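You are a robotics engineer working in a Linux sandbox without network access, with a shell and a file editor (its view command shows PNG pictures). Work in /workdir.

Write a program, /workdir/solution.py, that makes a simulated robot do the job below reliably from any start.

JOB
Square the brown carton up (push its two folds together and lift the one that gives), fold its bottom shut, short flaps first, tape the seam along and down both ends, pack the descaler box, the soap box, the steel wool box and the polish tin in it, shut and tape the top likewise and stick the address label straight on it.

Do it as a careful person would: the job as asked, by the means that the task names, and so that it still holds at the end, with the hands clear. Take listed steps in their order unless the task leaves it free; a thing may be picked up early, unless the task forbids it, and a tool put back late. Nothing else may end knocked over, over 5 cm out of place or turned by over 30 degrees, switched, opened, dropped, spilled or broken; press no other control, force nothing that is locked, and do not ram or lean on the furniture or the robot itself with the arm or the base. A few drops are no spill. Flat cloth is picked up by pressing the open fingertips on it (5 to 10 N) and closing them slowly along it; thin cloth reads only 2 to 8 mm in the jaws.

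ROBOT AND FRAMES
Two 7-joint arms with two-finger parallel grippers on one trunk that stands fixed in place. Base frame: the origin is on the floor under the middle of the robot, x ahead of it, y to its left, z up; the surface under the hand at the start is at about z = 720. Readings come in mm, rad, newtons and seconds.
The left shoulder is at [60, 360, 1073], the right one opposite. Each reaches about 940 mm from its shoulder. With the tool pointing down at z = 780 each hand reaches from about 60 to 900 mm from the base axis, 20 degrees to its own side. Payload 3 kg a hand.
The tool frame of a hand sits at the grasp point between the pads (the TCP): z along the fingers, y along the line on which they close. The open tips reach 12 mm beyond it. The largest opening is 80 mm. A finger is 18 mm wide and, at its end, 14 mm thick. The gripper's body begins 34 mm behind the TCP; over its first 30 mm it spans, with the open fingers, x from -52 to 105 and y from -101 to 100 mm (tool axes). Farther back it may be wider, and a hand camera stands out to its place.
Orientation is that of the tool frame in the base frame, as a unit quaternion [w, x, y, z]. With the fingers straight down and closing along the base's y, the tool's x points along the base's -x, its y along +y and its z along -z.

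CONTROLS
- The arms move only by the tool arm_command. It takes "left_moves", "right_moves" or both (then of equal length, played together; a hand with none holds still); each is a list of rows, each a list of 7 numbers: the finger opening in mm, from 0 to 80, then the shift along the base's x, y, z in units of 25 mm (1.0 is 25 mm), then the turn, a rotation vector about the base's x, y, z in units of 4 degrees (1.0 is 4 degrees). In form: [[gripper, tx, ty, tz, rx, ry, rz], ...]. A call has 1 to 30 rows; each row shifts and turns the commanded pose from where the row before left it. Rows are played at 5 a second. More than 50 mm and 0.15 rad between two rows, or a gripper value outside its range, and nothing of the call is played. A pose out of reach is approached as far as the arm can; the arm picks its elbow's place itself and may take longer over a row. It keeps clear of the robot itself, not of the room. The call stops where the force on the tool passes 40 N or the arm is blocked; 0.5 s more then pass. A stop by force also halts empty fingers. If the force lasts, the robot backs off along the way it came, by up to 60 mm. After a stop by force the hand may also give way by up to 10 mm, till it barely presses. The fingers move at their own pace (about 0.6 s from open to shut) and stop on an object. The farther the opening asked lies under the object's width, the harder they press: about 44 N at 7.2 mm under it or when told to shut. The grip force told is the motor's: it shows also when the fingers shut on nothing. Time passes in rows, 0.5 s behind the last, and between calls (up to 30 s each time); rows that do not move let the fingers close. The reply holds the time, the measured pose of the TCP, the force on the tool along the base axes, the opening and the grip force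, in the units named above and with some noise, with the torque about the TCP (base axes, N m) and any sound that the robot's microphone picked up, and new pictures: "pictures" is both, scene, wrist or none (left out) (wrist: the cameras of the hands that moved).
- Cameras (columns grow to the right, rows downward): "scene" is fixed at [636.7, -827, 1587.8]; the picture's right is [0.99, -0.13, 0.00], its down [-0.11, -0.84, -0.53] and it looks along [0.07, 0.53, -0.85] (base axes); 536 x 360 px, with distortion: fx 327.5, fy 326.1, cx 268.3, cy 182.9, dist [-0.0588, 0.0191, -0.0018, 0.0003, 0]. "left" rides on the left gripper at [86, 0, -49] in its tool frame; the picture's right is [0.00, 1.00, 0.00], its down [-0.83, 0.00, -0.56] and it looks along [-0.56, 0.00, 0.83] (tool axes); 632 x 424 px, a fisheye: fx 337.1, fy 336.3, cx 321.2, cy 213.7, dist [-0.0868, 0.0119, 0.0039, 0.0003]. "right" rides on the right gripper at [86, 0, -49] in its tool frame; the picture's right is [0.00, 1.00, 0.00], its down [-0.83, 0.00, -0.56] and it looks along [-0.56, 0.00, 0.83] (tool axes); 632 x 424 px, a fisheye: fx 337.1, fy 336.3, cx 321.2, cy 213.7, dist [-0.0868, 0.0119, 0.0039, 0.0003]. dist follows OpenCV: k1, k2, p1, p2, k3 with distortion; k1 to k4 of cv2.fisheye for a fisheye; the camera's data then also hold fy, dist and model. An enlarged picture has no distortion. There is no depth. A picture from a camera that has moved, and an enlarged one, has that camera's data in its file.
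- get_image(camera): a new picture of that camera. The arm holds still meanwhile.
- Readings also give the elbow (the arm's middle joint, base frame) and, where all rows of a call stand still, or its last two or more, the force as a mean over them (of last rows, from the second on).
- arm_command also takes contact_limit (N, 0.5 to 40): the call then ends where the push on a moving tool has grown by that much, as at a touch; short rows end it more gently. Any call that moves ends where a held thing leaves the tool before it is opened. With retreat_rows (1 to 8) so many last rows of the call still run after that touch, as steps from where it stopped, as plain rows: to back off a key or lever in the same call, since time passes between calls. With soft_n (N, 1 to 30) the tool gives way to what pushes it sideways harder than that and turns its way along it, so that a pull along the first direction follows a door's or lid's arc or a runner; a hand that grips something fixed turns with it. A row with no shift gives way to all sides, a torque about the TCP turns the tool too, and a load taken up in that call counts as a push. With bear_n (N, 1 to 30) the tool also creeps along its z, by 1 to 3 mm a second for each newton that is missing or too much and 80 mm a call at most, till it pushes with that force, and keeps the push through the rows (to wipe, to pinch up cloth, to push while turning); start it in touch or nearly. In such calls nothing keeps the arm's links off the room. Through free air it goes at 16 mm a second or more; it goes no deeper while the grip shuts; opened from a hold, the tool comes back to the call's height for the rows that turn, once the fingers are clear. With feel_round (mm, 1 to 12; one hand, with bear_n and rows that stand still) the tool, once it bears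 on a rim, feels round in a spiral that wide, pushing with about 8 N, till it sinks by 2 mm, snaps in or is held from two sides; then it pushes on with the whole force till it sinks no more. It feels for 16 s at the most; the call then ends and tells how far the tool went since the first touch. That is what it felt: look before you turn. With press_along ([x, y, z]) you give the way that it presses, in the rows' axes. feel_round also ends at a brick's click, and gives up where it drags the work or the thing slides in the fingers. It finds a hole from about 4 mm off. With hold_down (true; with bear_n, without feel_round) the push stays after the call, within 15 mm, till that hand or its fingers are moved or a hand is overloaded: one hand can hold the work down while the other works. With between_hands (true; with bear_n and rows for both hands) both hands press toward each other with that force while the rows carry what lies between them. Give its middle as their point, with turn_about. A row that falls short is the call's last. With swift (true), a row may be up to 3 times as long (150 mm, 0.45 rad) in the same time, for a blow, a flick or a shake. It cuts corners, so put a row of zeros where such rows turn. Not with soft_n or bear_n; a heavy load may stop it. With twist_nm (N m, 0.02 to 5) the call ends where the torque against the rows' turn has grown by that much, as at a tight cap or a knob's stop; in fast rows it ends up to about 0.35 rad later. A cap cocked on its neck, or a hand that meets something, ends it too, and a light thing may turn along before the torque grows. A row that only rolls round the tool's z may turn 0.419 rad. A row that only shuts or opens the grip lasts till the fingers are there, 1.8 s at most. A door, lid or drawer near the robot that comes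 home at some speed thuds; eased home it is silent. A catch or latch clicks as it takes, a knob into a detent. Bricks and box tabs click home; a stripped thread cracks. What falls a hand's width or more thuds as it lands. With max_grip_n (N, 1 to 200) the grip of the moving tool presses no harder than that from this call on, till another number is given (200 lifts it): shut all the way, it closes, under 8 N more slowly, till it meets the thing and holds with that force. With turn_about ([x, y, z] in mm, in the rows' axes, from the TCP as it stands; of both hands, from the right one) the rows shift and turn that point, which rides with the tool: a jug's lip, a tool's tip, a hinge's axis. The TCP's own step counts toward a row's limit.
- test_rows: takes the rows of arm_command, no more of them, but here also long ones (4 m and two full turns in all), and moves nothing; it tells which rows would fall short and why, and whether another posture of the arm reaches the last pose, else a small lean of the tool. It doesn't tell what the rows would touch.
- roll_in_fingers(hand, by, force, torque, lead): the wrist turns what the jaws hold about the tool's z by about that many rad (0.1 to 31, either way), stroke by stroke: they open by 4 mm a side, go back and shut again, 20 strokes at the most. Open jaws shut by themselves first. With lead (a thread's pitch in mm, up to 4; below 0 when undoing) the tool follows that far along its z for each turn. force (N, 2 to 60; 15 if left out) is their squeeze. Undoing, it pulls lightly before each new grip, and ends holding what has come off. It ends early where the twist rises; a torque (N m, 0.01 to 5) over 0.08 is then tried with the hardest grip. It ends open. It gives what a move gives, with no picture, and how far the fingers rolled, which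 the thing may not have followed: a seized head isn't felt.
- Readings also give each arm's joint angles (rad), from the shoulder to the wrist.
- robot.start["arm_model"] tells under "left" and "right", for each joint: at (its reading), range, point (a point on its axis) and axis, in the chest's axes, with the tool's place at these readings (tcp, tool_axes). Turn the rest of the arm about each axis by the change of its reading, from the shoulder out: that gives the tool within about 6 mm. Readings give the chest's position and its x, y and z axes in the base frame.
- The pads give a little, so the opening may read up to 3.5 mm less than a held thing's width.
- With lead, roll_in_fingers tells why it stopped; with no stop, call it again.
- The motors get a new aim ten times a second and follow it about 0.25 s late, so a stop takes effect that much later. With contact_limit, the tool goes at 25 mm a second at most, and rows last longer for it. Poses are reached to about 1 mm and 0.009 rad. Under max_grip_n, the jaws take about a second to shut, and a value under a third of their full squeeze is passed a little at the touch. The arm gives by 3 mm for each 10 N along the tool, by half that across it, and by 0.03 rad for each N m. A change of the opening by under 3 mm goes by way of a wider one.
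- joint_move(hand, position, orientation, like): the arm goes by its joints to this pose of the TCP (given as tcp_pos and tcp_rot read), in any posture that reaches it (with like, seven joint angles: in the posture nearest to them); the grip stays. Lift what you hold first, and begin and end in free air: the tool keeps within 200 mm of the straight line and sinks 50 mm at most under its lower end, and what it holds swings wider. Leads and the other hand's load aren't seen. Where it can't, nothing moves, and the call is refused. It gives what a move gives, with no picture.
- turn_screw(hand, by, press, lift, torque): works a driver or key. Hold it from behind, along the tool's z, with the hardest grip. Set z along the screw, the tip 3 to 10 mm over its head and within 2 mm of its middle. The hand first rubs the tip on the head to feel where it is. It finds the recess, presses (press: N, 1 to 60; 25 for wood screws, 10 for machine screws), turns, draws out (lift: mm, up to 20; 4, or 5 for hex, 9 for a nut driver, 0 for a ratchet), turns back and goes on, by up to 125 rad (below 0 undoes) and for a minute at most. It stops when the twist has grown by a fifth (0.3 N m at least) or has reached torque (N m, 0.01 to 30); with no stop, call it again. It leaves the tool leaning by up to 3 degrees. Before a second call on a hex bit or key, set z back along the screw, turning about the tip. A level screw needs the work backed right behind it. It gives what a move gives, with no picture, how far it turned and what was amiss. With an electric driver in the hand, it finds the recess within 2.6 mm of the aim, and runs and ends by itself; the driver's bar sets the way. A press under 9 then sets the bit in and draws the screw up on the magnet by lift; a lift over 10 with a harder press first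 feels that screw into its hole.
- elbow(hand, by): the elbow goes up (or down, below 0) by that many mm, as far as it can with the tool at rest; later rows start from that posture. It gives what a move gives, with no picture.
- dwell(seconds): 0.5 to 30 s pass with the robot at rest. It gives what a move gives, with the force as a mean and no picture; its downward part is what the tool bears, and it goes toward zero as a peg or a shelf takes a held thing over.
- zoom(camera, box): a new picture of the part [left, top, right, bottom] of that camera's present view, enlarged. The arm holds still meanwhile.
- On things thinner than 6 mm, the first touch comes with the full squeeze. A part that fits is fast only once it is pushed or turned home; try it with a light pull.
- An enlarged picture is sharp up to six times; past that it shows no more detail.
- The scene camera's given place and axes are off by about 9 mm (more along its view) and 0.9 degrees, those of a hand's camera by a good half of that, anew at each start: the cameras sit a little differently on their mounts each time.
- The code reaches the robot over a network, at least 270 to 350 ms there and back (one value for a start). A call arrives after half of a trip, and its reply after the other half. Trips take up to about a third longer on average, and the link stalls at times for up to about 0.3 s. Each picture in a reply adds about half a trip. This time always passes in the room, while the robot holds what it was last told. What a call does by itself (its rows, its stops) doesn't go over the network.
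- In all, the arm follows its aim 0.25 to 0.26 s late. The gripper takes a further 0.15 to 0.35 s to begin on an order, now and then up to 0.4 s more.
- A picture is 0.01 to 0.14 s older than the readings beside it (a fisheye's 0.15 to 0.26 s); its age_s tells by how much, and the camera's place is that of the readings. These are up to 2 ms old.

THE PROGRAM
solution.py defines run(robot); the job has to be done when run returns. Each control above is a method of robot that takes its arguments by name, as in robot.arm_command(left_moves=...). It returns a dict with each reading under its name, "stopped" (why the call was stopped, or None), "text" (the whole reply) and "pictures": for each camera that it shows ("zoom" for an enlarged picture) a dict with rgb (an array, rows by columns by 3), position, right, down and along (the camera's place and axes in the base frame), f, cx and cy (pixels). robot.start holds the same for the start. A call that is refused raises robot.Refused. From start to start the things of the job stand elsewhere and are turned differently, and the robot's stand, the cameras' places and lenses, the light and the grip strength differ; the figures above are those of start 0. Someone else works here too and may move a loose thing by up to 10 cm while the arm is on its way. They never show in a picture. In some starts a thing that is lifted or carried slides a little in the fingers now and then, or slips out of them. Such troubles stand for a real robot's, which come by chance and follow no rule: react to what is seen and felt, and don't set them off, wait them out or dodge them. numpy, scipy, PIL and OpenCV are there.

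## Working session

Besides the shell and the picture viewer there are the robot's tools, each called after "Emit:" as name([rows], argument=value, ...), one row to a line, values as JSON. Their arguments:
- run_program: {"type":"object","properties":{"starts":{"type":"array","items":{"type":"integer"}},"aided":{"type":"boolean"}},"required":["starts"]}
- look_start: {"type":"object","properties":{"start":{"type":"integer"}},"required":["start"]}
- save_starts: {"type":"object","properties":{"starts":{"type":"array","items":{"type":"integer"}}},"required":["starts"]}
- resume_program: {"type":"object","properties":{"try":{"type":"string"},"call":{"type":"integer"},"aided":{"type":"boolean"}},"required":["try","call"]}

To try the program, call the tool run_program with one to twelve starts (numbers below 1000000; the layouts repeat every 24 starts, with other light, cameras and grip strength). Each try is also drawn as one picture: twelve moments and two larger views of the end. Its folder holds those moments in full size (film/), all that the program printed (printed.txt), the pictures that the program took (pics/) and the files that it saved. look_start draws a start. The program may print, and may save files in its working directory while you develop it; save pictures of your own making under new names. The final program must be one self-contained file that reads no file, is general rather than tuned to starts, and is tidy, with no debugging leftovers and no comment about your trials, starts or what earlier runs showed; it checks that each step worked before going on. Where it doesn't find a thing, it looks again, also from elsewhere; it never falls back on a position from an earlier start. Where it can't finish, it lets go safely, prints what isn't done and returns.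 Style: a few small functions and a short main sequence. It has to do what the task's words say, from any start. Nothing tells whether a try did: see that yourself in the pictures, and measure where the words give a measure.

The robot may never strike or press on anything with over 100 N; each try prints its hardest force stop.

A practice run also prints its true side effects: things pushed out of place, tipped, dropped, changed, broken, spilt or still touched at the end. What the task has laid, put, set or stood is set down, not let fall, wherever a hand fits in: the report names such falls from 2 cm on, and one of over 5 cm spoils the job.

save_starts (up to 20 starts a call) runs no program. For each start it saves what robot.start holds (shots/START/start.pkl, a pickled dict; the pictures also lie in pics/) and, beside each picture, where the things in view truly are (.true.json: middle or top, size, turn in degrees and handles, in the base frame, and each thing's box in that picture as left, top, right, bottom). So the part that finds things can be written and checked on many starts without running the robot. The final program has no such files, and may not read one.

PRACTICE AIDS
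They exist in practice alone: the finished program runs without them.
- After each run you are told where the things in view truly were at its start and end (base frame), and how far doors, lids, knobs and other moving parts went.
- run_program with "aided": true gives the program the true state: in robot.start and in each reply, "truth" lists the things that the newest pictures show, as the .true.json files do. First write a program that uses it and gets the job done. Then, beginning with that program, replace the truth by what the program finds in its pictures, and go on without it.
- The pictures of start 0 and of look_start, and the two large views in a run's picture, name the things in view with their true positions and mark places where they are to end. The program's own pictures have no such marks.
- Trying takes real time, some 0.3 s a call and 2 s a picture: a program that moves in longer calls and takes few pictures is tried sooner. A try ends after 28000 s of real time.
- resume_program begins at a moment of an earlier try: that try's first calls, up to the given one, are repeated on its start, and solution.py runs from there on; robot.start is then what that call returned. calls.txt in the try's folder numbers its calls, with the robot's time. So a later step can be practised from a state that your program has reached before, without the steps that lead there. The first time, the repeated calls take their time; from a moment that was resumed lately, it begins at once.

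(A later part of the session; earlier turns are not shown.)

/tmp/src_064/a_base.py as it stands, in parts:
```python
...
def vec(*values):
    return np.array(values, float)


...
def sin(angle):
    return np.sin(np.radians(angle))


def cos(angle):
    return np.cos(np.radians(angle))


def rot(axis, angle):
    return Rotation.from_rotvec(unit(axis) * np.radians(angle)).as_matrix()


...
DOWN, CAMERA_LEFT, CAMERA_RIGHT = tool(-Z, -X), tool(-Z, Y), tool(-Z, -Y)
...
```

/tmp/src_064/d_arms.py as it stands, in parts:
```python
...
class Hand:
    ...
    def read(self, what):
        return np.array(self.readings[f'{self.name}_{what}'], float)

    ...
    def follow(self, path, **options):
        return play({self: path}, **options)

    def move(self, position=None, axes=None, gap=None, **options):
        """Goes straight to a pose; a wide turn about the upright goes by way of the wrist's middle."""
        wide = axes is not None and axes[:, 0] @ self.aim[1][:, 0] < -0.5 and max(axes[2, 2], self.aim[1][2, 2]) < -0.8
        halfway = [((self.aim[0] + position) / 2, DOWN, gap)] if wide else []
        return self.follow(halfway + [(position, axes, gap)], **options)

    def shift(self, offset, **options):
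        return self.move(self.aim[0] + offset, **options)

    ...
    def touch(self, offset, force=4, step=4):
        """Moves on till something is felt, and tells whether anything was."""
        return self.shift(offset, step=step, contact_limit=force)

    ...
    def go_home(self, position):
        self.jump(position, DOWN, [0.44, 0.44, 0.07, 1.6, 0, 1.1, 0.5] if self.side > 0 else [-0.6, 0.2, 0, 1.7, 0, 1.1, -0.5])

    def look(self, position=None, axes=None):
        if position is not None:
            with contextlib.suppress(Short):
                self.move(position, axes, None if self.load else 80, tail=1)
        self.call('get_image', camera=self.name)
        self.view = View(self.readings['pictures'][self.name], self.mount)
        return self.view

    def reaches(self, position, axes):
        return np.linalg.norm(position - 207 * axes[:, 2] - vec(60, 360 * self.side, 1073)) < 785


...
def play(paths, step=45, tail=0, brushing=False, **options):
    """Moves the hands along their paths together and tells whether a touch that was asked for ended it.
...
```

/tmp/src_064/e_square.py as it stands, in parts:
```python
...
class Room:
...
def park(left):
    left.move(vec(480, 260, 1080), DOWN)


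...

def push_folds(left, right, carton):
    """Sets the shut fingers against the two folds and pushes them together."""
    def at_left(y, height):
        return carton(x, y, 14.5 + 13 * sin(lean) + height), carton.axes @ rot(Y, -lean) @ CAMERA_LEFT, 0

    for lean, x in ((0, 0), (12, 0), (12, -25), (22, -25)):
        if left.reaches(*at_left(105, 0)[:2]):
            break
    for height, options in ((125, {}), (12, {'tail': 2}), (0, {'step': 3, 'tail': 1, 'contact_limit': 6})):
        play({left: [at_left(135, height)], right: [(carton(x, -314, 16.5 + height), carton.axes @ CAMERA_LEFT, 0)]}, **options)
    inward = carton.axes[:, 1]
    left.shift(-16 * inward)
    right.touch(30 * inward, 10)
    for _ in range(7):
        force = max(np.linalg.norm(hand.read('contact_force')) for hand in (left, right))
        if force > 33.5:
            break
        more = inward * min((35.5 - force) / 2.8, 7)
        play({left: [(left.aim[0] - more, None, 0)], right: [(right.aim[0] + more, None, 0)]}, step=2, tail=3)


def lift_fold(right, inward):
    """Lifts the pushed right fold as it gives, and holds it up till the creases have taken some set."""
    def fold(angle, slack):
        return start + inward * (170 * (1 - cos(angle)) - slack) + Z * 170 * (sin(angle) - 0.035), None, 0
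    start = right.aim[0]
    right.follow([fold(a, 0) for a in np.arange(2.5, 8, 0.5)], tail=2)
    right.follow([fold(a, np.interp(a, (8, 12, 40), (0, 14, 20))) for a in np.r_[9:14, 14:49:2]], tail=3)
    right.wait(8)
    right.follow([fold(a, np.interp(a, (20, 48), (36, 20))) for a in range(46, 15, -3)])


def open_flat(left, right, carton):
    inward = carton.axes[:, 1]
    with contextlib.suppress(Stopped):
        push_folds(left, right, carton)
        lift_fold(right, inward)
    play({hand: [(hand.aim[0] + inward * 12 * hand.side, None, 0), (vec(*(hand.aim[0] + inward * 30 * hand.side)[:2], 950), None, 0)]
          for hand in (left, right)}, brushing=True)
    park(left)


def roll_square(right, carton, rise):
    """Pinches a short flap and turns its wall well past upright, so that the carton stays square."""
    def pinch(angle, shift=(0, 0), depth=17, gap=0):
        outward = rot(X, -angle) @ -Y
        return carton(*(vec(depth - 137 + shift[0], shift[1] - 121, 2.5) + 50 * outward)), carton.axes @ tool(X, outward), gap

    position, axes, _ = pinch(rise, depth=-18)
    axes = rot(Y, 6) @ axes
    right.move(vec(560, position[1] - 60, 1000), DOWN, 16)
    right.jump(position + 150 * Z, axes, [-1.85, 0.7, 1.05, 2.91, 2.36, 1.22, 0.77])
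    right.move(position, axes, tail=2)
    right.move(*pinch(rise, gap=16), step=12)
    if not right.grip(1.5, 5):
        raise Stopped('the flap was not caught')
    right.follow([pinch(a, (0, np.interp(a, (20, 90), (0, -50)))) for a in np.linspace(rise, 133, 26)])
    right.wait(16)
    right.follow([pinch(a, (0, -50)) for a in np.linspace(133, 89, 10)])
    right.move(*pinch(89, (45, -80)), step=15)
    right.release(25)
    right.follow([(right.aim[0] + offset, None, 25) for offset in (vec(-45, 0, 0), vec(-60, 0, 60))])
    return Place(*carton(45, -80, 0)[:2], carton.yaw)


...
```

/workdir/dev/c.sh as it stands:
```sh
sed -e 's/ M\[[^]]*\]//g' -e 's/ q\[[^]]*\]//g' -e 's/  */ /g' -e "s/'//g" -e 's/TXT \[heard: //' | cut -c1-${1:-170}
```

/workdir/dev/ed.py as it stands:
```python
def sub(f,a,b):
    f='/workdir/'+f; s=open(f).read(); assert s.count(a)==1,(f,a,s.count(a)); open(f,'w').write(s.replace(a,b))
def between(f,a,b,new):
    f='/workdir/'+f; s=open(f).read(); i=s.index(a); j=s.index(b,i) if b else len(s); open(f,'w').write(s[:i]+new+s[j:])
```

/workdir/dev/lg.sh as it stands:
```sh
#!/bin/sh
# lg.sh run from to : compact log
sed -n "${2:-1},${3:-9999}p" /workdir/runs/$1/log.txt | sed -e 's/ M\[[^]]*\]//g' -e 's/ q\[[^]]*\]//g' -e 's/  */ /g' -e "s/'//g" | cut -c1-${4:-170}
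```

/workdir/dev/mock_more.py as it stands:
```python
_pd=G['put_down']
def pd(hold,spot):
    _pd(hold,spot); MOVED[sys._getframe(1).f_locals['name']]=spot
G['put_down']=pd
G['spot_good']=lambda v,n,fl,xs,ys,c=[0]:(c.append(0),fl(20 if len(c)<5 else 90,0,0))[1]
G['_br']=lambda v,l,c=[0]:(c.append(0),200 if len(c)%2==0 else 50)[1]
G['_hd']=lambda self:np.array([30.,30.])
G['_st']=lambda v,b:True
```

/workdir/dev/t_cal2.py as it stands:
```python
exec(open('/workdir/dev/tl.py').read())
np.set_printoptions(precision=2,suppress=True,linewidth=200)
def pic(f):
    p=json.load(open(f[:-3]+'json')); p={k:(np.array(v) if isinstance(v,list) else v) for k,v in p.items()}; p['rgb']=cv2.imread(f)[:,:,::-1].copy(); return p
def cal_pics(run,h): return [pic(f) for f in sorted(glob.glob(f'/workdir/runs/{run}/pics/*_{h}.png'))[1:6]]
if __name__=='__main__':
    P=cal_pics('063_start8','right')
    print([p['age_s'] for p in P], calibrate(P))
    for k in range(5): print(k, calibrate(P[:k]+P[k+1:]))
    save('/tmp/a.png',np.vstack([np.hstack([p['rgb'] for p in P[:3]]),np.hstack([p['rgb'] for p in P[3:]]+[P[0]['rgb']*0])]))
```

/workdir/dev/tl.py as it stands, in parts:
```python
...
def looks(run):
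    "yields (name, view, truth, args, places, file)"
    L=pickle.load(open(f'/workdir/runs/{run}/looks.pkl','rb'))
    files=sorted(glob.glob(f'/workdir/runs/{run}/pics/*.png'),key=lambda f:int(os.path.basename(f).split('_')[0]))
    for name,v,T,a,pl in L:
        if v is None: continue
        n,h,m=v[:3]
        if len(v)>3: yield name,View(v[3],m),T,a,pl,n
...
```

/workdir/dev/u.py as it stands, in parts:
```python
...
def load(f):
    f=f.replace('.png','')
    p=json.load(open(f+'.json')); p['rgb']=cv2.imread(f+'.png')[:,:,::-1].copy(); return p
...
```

```bash
cd /workdir; sh dev/lg.sh 064_start35 14 75 190
```

```text
13 44s __init__/find_goods:588 l[600,0,1039] F[1,0,0] g80.0 
 good soap box (633.8,-69.4/12.3 s0.00) ERR(0.8,-0.4/0.3)
 good steel wool box (760.0,-136.8/11.5 s0.00) ERR(0.0,0.2/-0.5)
 good polish tin (652.6,-159.8/-0.0 s0.00) ERR(0.6,-0.8/0.0)
 good descaler box (742.0,-47.2/11.8 s0.00) ERR(1.0,-1.2/-0.2)
15 48s __init__:563 l[641,60,1101] F[0,1,0] g80.0 
17 51s __init__/find_label:548 l[680,79,1020] F[0,-1,1] g80.0 
 label (893.4,-43.6/-22.7 s0.86) ([893.0, -43.0, 795.0], -113.0, 0, [794.0, 796.0])
 ERR(0.4,-0.6/0.3)
19 55s __init__/park:598 l[478,261,1080] F[0,0,0] g80.0 
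===== 0 square the carton up after call 19
20 59s make_square/draw_near:629 r[728,-333,797] F[0,0,1] g70.3 
21 60s make_square/draw_near:630 r[728,-332,752] F[0,1,0] g70.3 
22 62s make_square/draw_near:631 B r[729,-333,742] F[0,1,9] g69.7 
23 65s make_square/draw_near:632 B r[600,-322,743] F[2,0,7] g69.6 
24 67s make_square/draw_near:633 r[598,-322,808] F[1,0,0] g69.9 
25 70s draw_near/find_flat:606 r[617,-450,1095] F[1,1,0] g80.1 
 flat ((606.6,-357.9/3.7 s0.56), 2) ([607.0, -359.0, 722.0], -86.0, 0) {backwall: 178}
 ERR(-0.4,1.1/-0.3)
27 75s make_square/draw_near:629 r[621,-597,796] F[0,0,0] g70.3 
28 76s make_square/draw_near:630 r[622,-597,752] F[0,1,0] g70.3 
29 78s make_square/draw_near:631 B r[622,-596,742] F[-1,1,8] g69.7 
30 80s make_square/draw_near:632 B r[607,-602,742] F[3,0,6] g69.5 
31 81s make_square/draw_near:633 r[605,-602,807] F[0,0,0] g69.8 
32 85s draw_near/find_flat:606 r[618,-446,1096] F[0,0,0] g80.1 
 flat ((613.9,-362.2/-1.2 s0.56), 2) ([614.0, -364.0, 722.0], -91.0, 0) {backwall: 178}
 ERR(-0.1,1.8/-0.2)
34 90s open_flat/push_folds:648 l[591,-225,865] F[1,0,-1] g0.0 r[584,-676,861] F[1,1,0] g0.0 
35 93s open_flat/push_folds:648 l[590,-226,751] F[0,0,0] g0.0 r[583,-677,748] F[0,0,0] g0.0 
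36 95s open_flat/push_folds:648 l[592,-226,740] F[0,0,0] g0.0 r[582,-675,735] F[-1,-1,0] g0.0 
37 96s open_flat/push_folds:650 l[592,-242,740] F[0,0,1] g0.0 
38 98s open_flat/push_folds:651 r[581,-666,736] F[-1,-2,-1] g0.0 touch 
39 100s open_flat/push_folds:657 l[596,-241,740] F[2,12,2] g0.0 r[581,-665,737] F[0,-13,-1] g0.0 
40 102s open_flat/push_folds:657 l[593,-254,744] F[-2,1,7] g0.0 r[582,-651,735] F[1,-1,0] g0.0 
41 104s open_flat/push_folds:657 l[595,-257,744] F[0,8,7] g0.0 r[580,-651,737] F[0,-12,-1] g0.0 
42 107s open_flat/push_folds:657 l[596,-264,744] F[0,10,9] g0.0 r[580,-645,737] F[-1,-12,-2] g0.0 
43 109s open_flat/push_folds:657 l[596,-271,745] F[2,9,9] g0.0 r[581,-637,736] F[0,-10,-1] g0.0 
44 111s open_flat/push_folds:657 l[596,-278,745] F[2,10,9] g0.0 r[581,-631,736] F[-1,-11,-2] g0.0 
45 114s open_flat/push_folds:657 l[595,-283,745] F[2,10,10] g0.0 r[580,-625,736] F[0,-15,-3] g0.0 
46 117s open_flat/lift_fold:665 r[580,-624,753] F[-1,-17,-3] g0.0 
47 123s open_flat/lift_fold:666 r[582,-582,856] F[0,0,0] g0.0 
48 132s open_flat/lift_fold:667 
49 135s open_flat/lift_fold:668 r[582,-647,777] F[0,0,1] g0.0 
50 137s make_square/open_flat:676 l[595,-274,763] F[0,0,0] g0.0 r[581,-661,811] F[1,0,0] g0.0 TXT [left hand out of reach, approached as far as the arm can: row 2 (row 2: joint 2, 4 at its e
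51 139s back_off/withdraw:405 r[581,-661,811] F[0,1,0] g12.1 
52 140s back_off/withdraw:407 r[581,-662,856] F[0,0,0] g12.1 
53 142s back_off/withdraw:409 r[581,-662,1020] F[0,0,-1] g12.1 
54 145s square_up/back_off:413 J r[560,-661,1080] F[-1,0,0] g12.1 
55 147s make_square/find_flat:606 r[620,-448,1100] F[0,0,0] g79.2 
 flat ((614.3,-326.4/-2.7 s0.55), 2) ([614.0, -327.0, 722.0], -93.0, 0) {backwall: 178}
 ERR(0.3,0.6/0.3)
57 155s make_square/draw_near:629 r[610,-410,794] F[0,0,-1] g69.4 
58 157s make_square/draw_near:630 r[611,-411,751] F[0,0,0] g69.4 
59 159s make_square/draw_near:631 B r[611,-411,746] F[-3,1,8] g69.2 
60 160s make_square/draw_near:632 B r[610,-450,746] F[-1,4,10] g69.5 
61 162s make_square/draw_near:633 r[608,-451,812] F[0,0,1] g69.5 
62 165s draw_near/find_flat:606 r[619,-442,1097] F[1,1,0] g79.8 
 flat ((610.7,-365.0/-0.5 s0.57), 2) ([611.0, -366.0, 722.0], -91.0, 0) {backwall: 178}
 ERR(-0.3,1.0/0.5)
64 168s open_flat/push_folds:648 l[595,-273,766] F[-1,0,-1] g0.0 r[616,-462,1077] F[0,1,0] g0.0 TXT [left hand out of reach, approached as far as the arm can: row 1 (row 1: joint 2, 4 at its
65 169s make_square/open_flat:676 l[596,-273,766] F[-1,0,0] g0.0 r[616,-473,1077] F[1,1,0] g0.0 TXT [left hand out of reach, approached as far as the arm can: row 1 (row 1: joint 2, 4 at its
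66 171s back_off/withdraw:405 r[615,-474,1077] F[0,0,-1] g12.1 
```

```bash
cd /workdir && for r in 063_start12 063_start16 063_start8 064_start28 064_start41 064_start29; do echo "## $r"; grep "push_folds" runs/$r/log.txt | tail -n +3 | sh dev/c.sh 130; done; ls runs | tail -30 | tr '\n' ' '
```

```text
## 063_start12
36 88s make_square/push_folds:624 l[611,-127,734] F[0,1,-1] g0.2 r[610,-577,737] F[0,0,0] g0.0 
37 90s make_square/push_folds:626 l[611,-143,734] F[0,0,0] g0.2 
38 91s make_square/push_folds:627 r[609,-568,737] F[-1,0,0] g0.0 touch 
39 94s make_square/push_folds:633 l[614,-140,734] F[-1,15,4] g0.2 r[609,-567,738] F[0,-15,0] g0.0 
40 96s make_square/push_folds:633 l[616,-141,734] F[-2,30,7] g0.2 r[609,-568,739] F[1,-27,1] g0.0 
41 98s make_square/push_folds:633 l[618,-141,734] F[-2,36,8] g0.2 r[608,-568,740] F[0,-35,0] g0.0 
42 101s make_square/push_folds:638 r[608,-566,758] F[0,-35,4] g0.0 
43 107s make_square/push_folds:639 r[610,-519,859] F[0,-10,3] g0.0 
44 116s make_square/push_folds:640 
45 119s make_square/push_folds:641 r[609,-580,778] F[1,0,1] g0.0 
46 121s make_square/push_folds:642 l[611,-158,948] F[1,0,-2] g0.2 r[610,-580,950] F[0,0,-1] g0.0 
47 124s push_folds/park:578 l[481,265,1078] F[0,0,0] g0.2 
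## 063_start16
38 92s make_square/push_folds:624 l[608,-135,734] F[0,0,0] g0.0 r[606,-586,736] F[0,0,0] g0.0 
39 93s make_square/push_folds:626 l[608,-150,735] F[0,0,-1] g0.0 
40 95s make_square/push_folds:627 r[604,-575,736] F[0,-2,1] g0.0 touch 
41 97s make_square/push_folds:633 l[612,-148,734] F[-1,15,4] g0.0 r[604,-575,736] F[0,-15,0] g0.0 
42 100s make_square/push_folds:633 l[614,-149,734] F[-1,28,8] g0.0 r[604,-575,737] F[0,-30,1] g0.0 
43 102s make_square/push_folds:633 l[614,-149,734] F[-1,33,8] g0.0 r[603,-575,738] F[0,-34,0] g0.0 
44 105s make_square/push_folds:638 r[603,-573,756] F[0,-34,4] g0.0 
45 111s make_square/push_folds:639 r[605,-528,858] F[-1,-10,4] g0.0 
46 120s make_square/push_folds:640 
47 123s make_square/push_folds:641 r[606,-588,778] F[0,1,-1] g0.0 
48 125s make_square/push_folds:642 l[612,-162,952] F[1,0,0] g0.0 r[604,-588,948] F[1,0,0] g0.0 
49 129s push_folds/park:578 l[481,262,1080] F[0,0,1] g0.0 
## 063_start8
43 107s make_square/push_folds:624 l[600,-115,735] F[-1,0,0] g0.0 r[617,-564,737] F[0,-1,1] g0.0 
44 108s make_square/push_folds:626 l[601,-130,734] F[-1,-1,0] g0.0 
45 110s make_square/push_folds:627 r[617,-553,737] F[-1,0,0] g0.0 touch 
46 113s make_square/push_folds:633 l[604,-127,735] F[-2,14,4] g0.0 r[616,-554,738] F[0,-13,-1] g0.0 
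47 115s make_square/push_folds:633 l[606,-128,735] F[-4,28,8] g0.0 r[615,-555,740] F[1,-29,1] g0.0 
48 117s make_square/push_folds:633 l[607,-128,735] F[-5,32,8] g0.0 r[615,-555,741] F[0,-32,0] g0.0 
49 118s make_square/push_folds:633 l[608,-128,735] F[-4,36,9] g0.0 r[615,-555,741] F[1,-36,0] g0.0 
50 122s make_square/push_folds:638 r[616,-553,758] F[0,-35,4] g0.0 
51 128s make_square/push_folds:639 r[615,-505,859] F[1,-10,1] g0.0 
52 137s make_square/push_folds:640 
53 140s make_square/push_folds:641 r[617,-566,779] F[0,0,0] g0.0 
54 142s make_square/push_folds:642 l[604,-144,950] F[0,0,0] g0.0 r[617,-566,950] F[0,-1,-1] g0.0 
55 146s push_folds/park:578 l[483,264,1081] F[0,0,0] g0.0 
## 064_start28
29 76s open_flat/push_folds:648 l[589,-201,737] F[-1,0,0] g0.0 r[587,-652,736] F[0,0,0] g0.0 
30 77s open_flat/push_folds:650 l[588,-217,737] F[0,0,1] g0.0 
31 79s open_flat/push_folds:651 r[586,-641,736] F[0,-2,0] g0.0 touch 
32 82s open_flat/push_folds:657 l[592,-214,735] F[-2,16,4] g0.0 r[585,-641,737] F[0,-14,-1] g0.0 
33 84s open_flat/push_folds:657 l[594,-215,735] F[-2,29,6] g0.0 r[585,-641,738] F[-1,-28,0] g0.0 
34 85s open_flat/push_folds:657 l[595,-215,735] F[-2,35,10] g0.0 r[584,-642,739] F[-1,-33,1] g0.0 
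## 064_start41
36 94s open_flat/push_folds:648 l[602,-166,737] F[1,0,0] g0.0 r[618,-615,737] F[0,-1,0] g0.0 
37 96s open_flat/push_folds:650 l[602,-182,737] F[0,1,0] g0.0 
38 98s open_flat/push_folds:651 r[617,-605,737] F[-1,0,-1] g0.0 touch 
39 100s open_flat/push_folds:657 l[606,-179,736] F[-2,16,4] g0.0 r[616,-606,738] F[0,-16,-1] g0.0 
40 102s open_flat/push_folds:657 l[609,-180,736] F[-3,29,7] g0.0 r[614,-606,739] F[0,-28,0] g0.0 
41 104s open_flat/push_folds:657 l[610,-180,736] F[-4,34,10] g0.0 r[614,-606,739] F[0,-34,0] g0.0 
## 064_start29
36 97s open_flat/push_folds:648 l[608,-97,734] F[0,0,0] g0.1 r[614,-546,737] F[0,0,0] g0.1 
37 99s open_flat/push_folds:650 l[609,-112,736] F[0,-1,0] g0.1 
38 101s open_flat/push_folds:651 r[614,-535,738] F[0,-1,0] g0.1 touch 
39 103s open_flat/push_folds:657 l[613,-109,736] F[-1,12,4] g0.1 r[612,-536,738] F[1,-14,0] g0.1 
40 105s open_flat/push_folds:657 l[615,-110,736] F[-2,28,7] g0.1 r[612,-536,739] F[0,-26,0] g0.1 
41 107s open_flat/push_folds:657 l[615,-110,736] F[-4,33,9] g0.1 r[613,-536,740] F[0,-33,1] g0.1 
058_start0 058_start12 058_start3 058_start9 059_start100 059_start101 059_start102 059_start103 059_start104 059_start105 059_start106 059_start3 060_start103 060_start106 060_start21 060_start3 061_start103 061_start12 062_start12 062_start3 062_start4 062_start9 063_start12 063_start16 063_start4 063_start8 064_start28 064_start29 064_start35 064_start41 
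```

```bash
cd /workdir && cat dev/tl.py dev/t_in.py dev/t_col.py; cat dev/mock.py | head -60; nproc
```

```text
import sys,glob,pickle,json,os,time
exec(''.join(open(f).read() for f in sorted(glob.glob('/workdir/src/[a-i]_*.py'))))
np.set_printoptions(precision=1,suppress=True,linewidth=200)
def looks(run):
    "yields (name, view, truth, args, places, file)"
    L=pickle.load(open(f'/workdir/runs/{run}/looks.pkl','rb'))
    files=sorted(glob.glob(f'/workdir/runs/{run}/pics/*.png'),key=lambda f:int(os.path.basename(f).split('_')[0]))
    for name,v,T,a,pl in L:
        if v is None: continue
        n,h,m=v[:3]
        if len(v)>3: yield name,View(v[3],m),T,a,pl,n
def save(f,im): cv2.imwrite(f,np.ascontiguousarray(im[:,:,::-1]))
def draw(v,lines,place,col=(255,0,255),im=None):
    im=v.rgb.copy() if im is None else im
    for a,b in lines:
        for t in np.linspace(0,1,max(2,int(np.linalg.norm(vec(*a)-vec(*b))/8))):
            u=v.project(place(*(vec(*a)*(1-t)+vec(*b)*t))); 
            if 0<=u[0]<im.shape[1]-1 and 0<=u[1]<im.shape[0]-1: im[int(round(u[1])),int(round(u[0]))]=col
    return im
exec(open('/workdir/dev/tl.py').read())
ims=[]
for run,ns in (('064_start41',(258,261)),('063_start12',(241,)),('063_start16',(243,))):
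  for name,v,T,a,pl,n in looks(run):
    if name=='find_open' and any(abs(n-k)<2 for k in ns):
        c=T['brown carton']; p=vec(*c['centre'])+rot(Z,c['yaw'])@vec(3,-86.5,0); b=Place(p[0],p[1],c['yaw'],UPRIGHT)
        col=v.colours(patch(b,(-125,125),(-90,90),-50,0.6)); m=tinted(col,(40,66),(0.68,1)); hsv=cv2.cvtColor(np.nan_to_num(col).astype(np.float32)/255,cv2.COLOR_RGB2HSV)
        print(run,n,np.percentile(hsv[150:260,330:370].reshape(-1,3),[25,50,75],0).round(2).tolist())
        ims.append(np.vstack([v.rgb[:,107:524],np.nan_to_num(col).astype(np.uint8)[::-1,:417],np.dstack([m[::-1,:417]*np.uint8(255)]*3)]))
save('/tmp/a.png',np.hstack(ims))
__name__='x'; exec(open('/workdir/dev/t_cal2.py').read())
D,M=pickle.load(open('/tmp/cal.pkl','rb'))
for run in ('064_start28','064_start29','064_start35','064_start41'):
    for h in (RIGHT,LEFT): D[run.replace('start','')+h[0]]=cal_pics(run,h)
def chroma(c): c=np.asarray(c,float); return np.round([c[0]/c[1],c[2]/c[1]],2)
for k,P in D.items():
    if k.startswith(('062','058','057')) : continue
    cs=pad_corners(P).round().astype(int); link=[]
    for (u,v),s in zip(cs,(-1,1)):
        link+=[np.median(p['rgb'][min(v+50,412):v+62,u+s*55-6:u+s*55+6].reshape(-1,3),0) for p in P]
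    link=np.array(link); ch=np.array([chroma(c) for c in link])
    tab=[np.nanmedian(View(p,np.zeros(6)).colours(patch(Place(0,0,0),(520,940),(-800,120),0,10)).reshape(-1,3),0) for p in P]
    px=np.vstack([p['rgb'][60:250,150:490].reshape(-1,3) for p in P]).astype(float)+1
    print(k,'link',np.median(ch,0),ch.std(0),np.median(link[:,1]),'table',chroma(np.median(tab,0)),'ratio',chroma(np.median(tab,0))/np.median(ch,0))
"""smoke test: python3 dev/mock.py [start] -> runs solution.py against a fake robot"""
import sys,os,pickle,numpy as np,glob,json
from scipy.spatial.transform import Rotation as R
s=int(sys.argv[1]) if len(sys.argv)>1 else 9
os.makedirs('/tmp/mock',exist_ok=True); os.chdir('/tmp/mock')
G={'__name__':'sol'}; exec(compile(open('/workdir/solution.py').read(),'solution.py','exec'),G)
S=pickle.load(open(f'/workdir/runs/054_start{s}/survey.pkl','rb')); T={t['name']:t for r in S for t in r['truth']}
def stack():
    f=sys._getframe(); n=[]
    while f: n.append(f.f_code.co_name); f=f.f_back
    return n
class Robot:
    class Refused(Exception): pass
    def __init__(s): s.start=dict(S[0]); s.st={k:v for k,v in S[0].items() if k!='pictures'}; s.st['clock']=0; s.trace=[]
    def reply(s,**k): return {**s.st,'stopped':None,'text':'heard: snap' if 'tape_near_end' in stack() else 'heard: rip, rip, rip, rip' if s.bear else '','pictures':S[1]['pictures'],**k}
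    bear=False
    def arm_command(s,left_moves=None,right_moves=None,**k):
        json.dumps([left_moves,right_moves,k]); s.bear='bear_n' in k
        for h,M in (('left',left_moves),('right',right_moves)):
            if M is None: continue
            assert 1<=len(M)<=30
            for r in M:
                assert 0<=r[0]<=80 and np.linalg.norm(r[1:4])*25<=50 and np.radians(np.linalg.norm(r[4:])*4)<=.15,r
                s.st[h+'_tcp_pos']=(np.array(s.st[h+'_tcp_pos'])+25*np.array(r[1:4])).tolist()
                s.st[h+'_tcp_rot']=np.roll((R.from_rotvec(np.radians(4*np.array(r[4:])))*R.from_quat(np.roll(s.st[h+'_tcp_rot'],-1))).as_quat(),1).tolist()
                s.st[h+'_opening']=r[0]; s.trace.append((h,s.st[h+'_tcp_pos'],s.st[h+'_tcp_rot'],None))
            if M[-1][0]==0:
                f=sys._getframe(); names=[]
                while f: names.append((f.f_code.co_name,f.f_locals)); f=f.f_back
                n=[a for a,_ in names]; loc={k:v for _,d in names[::-1] for k,v in d.items()}
                s.st[h+'_opening']=22 if {'take_gun','tape_seam'}&set(n) else G['GOODS'][dict(names)['pack']['name']][0][1] if 'pack' in n else .4 if any('label' in a for a in n) else 3
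        s.st['clock']+=len(left_moves or right_moves)/5+.8
        return s.reply()
    def joint_move(s,hand,position,orientation,like=None):
        json.dumps([position,orientation,like]); s.st[hand+'_tcp_pos']=position; s.st[hand+'_tcp_rot']=orientation; s.st['clock']+=4; s.trace.append((hand,position,orientation,like)); return s.reply()
    def dwell(s,seconds): s.st['clock']+=seconds; return s.reply()
    def get_image(s,camera): return {'pictures':{camera:S[0]['pictures'][camera]},'text':'x','truth':S[0]['truth']}
Place=G['Place']
def P(n,dy=0,z=720): return Place(*T[n]['centre'][:2],T[n]['yaw']+dy,z,.9)
def fit(views,lines,guess,reach,turn):
    if lines is G['BASKET']: return P('wash basket',90)
    if lines is G['BOARD']: return P('grey board',90)
    if lines is G['TAPE_GUN'] and reach>50: return P('blue tape gun')
    if lines is G['LABEL'] and reach>50: return P('address label',90,795)
    sc=.9
    if len(lines)==14: sc=.8+.001*(abs(lines[0][0][2]-5.5)<1)+(.1 if 50<lines[2][1][2]<60 else 0)
    return Place(*guess.origin[:2],guess.yaw,guess.origin[2],sc)
G['fit']=fit; G['calibrate']=lambda p:np.zeros(6); G['_fg']=lambda self,v,n:MOVED.get(n) or Place(*T[n]['centre'][:2],G['wrap'](T[n]['yaw'],180) if 'box' in n else 0,726); MOVED={}
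_fo=G['find_open']
def fo(right,guess,angles,*a,**k):
    try: _fo(right,guess,angles,*a,**k)
    except G['Failed']: pass
    return guess,dict(angles)
G['find_open']=fo
exec(open('/workdir/dev/mock_more.py').read())
r=Robot(); G['run'](r); print('clock',r.st['clock']); pickle.dump(r.trace,open('trace.pkl','wb'))
os.system('tail -n 4 log.txt | cut -c1-200')
2
```

```bash
cd /workdir && python3 - <<'EOF'
exec(open('dev/ed.py').read())
sub('src/d_arms.py',"""        wide = axes is not None and axes[:, 0] @ self.aim[1][:, 0] < -0.5 and max(axes[2, 2], self.aim[1][2, 2]) < -0.8
""","""        wide = axes is not None and axes[:2, 0] @ self.aim[1][:2, 0] < -0.3 and max(axes[2, 2], self.aim[1][2, 2]) < -0.5
""")
sub('src/d_arms.py',"""    def look(self, position=None, axes=None):
        if position is not None:
            with contextlib.suppress(Short):
                self.move(position, axes, None if self.load else 80, tail=1)
""","""    def travel(self, position, axes, gap=None):
        \"\"\"Moves through free air; an arm that has wound itself up on the way is unwound first.\"\"\"
        try:
            self.move(position, axes, gap, tail=1)
        except Short:
            if self.reaches(position, axes) and not self.load:
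                self.go_home(vec(560, self.aim[0][1], 1080))
                self.move(position, axes, gap, tail=1)

    def look(self, position=None, axes=None):
        if position is not None:
            with contextlib.suppress(Short):
                self.travel(position, axes, None if self.load else 80)
""")
between('src/e_square.py',"def push_folds(","def lift_fold(",'''def push_folds(left, right, carton):
    """Sets the shut fingers against the two folds and pushes them together; the left hand leans to reach its fold."""
    for lean, x in ((0, 0), (12, 0), (12, -25), (18, -35)):
        axes, inward = carton.axes @ rot(Y, -lean) @ CAMERA_LEFT, carton.axes[:, 1]
        if left.reaches(carton(x, 105, 17), axes):
            break
    for height, options in ((125, {}), (12, {'tail': 2}), (0, {'step': 3, 'tail': 1, 'contact_limit': 6})):
        play({left: [(carton(x, 135, 2 + 12 * cos(lean) + 14 * sin(lean) + height), axes, 0)],
              right: [(carton(x, -314, 16.5 + height), carton.axes @ CAMERA_LEFT, 0)]}, **options)
    if lean and left.touch(-5 * Z, 3, 2):
        left.shift(Z)
    left.shift(-16 * inward)
    right.touch(30 * inward, 10)
    for _ in range(5):
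        force = max(np.linalg.norm(hand.read('contact_force')) for hand in (left, right))
        if force > 33.5:
            break
        more = inward * min((35.5 - force) / 2.8, 7)
        play({left: [(left.aim[0] - more, None, 0)], right: [(right.aim[0] + more, None, 0)]}, step=2, tail=3)


''')
between('src/e_square.py',"def open_flat(","def roll_square(",'''def open_flat(left, right, carton):
    inward = carton.axes[:, 1]
    with contextlib.suppress(Stopped):
        push_folds(left, right, carton)
        lift_fold(right, inward)
    for hand in (right, left):
        out = inward * hand.side
        with contextlib.suppress(Short):
            hand.follow([(hand.aim[0] + 12 * out, None, 0), (vec(*(hand.aim[0] + 30 * out)[:2], 950), None, 0)], brushing=True)
    park(left)


''')
sub('src/e_square.py',"    left.move(vec(480, 260, 1080), DOWN)\n","    left.travel(vec(480, 260, 1080), DOWN)\n")
EOF
cat dev/ed.py; sed -n '/^def push_folds/,/^def roll_square/p' src/e_square.py | head -60; for r in runs/06[234]_*; do python3 - $r <<'EOF'
import pickle,sys,os
f=sys.argv[1]+'/looks.pkl'
L=pickle.load(open(f,'rb'))
print(sys.argv[1],sum(1 for l in L if l[0]=='look_in' and l[1] and len(l[1])>3), sum(1 for l in L if l[0]=='good' and l[1] and len(l[1])>3))
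EOF
done
```

```text
def sub(f,a,b):
    f='/workdir/'+f; s=open(f).read(); assert s.count(a)==1,(f,a,s.count(a)); open(f,'w').write(s.replace(a,b))
def between(f,a,b,new):
    f='/workdir/'+f; s=open(f).read(); i=s.index(a); j=s.index(b,i) if b else len(s); open(f,'w').write(s[:i]+new+s[j:])
def push_folds(left, right, carton):
    """Sets the shut fingers against the two folds and pushes them together; the left hand leans to reach its fold."""
    for lean, x in ((0, 0), (12, 0), (12, -25), (18, -35)):
        axes, inward = carton.axes @ rot(Y, -lean) @ CAMERA_LEFT, carton.axes[:, 1]
        if left.reaches(carton(x, 105, 17), axes):
            break
    for height, options in ((125, {}), (12, {'tail': 2}), (0, {'step': 3, 'tail': 1, 'contact_limit': 6})):
        play({left: [(carton(x, 135, 2 + 12 * cos(lean) + 14 * sin(lean) + height), axes, 0)],
              right: [(carton(x, -314, 16.5 + height), carton.axes @ CAMERA_LEFT, 0)]}, **options)
    if lean and left.touch(-5 * Z, 3, 2):
        left.shift(Z)
    left.shift(-16 * inward)
    right.touch(30 * inward, 10)
    for _ in range(5):
        force = max(np.linalg.norm(hand.read('contact_force')) for hand in (left, right))
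        if force > 33.5:
            break
        more = inward * min((35.5 - force) / 2.8, 7)
        play({left: [(left.aim[0] - more, None, 0)], right: [(right.aim[0] + more, None, 0)]}, step=2, tail=3)


def lift_fold(right, inward):
    """Lifts the pushed right fold as it gives, and holds it up till the creases have taken some set."""
    def fold(angle, slack):
        return start + inward * (170 * (1 - cos(angle)) - slack) + Z * 170 * (sin(angle) - 0.035), None, 0
    start = right.aim[0]
    right.follow([fold(a, 0) for a in np.arange(2.5, 8, 0.5)], tail=2)
    right.follow([fold(a, np.interp(a, (8, 12, 40), (0, 14, 20))) for a in np.r_[9:14, 14:49:2]], tail=3)
    right.wait(8)
    right.follow([fold(a, np.interp(a, (20, 48), (36, 20))) for a in range(46, 15, -3)])


def open_flat(left, right, carton):
    inward = carton.axes[:, 1]
    with contextlib.suppress(Stopped):
        push_folds(left, right, carton)
        lift_fold(right, inward)
    for hand in (right, left):
        out = inward * hand.side
        with contextlib.suppress(Short):
            hand.follow([(hand.aim[0] + 12 * out, None, 0), (vec(*(hand.aim[0] + 30 * out)[:2], 950), None, 0)], brushing=True)
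    park(left)


def roll_square(right, carton, rise):
runs/062_start12 7 9
runs/062_start3 6 9
runs/062_start4 0 4
runs/062_start9 9 14
runs/063_start12 7 8
runs/063_start16 7 10
runs/063_start4 0 4
runs/063_start8 11 18
runs/064_start28 0 4
runs/064_start29 0 4
runs/064_start35 0 4
runs/064_start41 7 6
```

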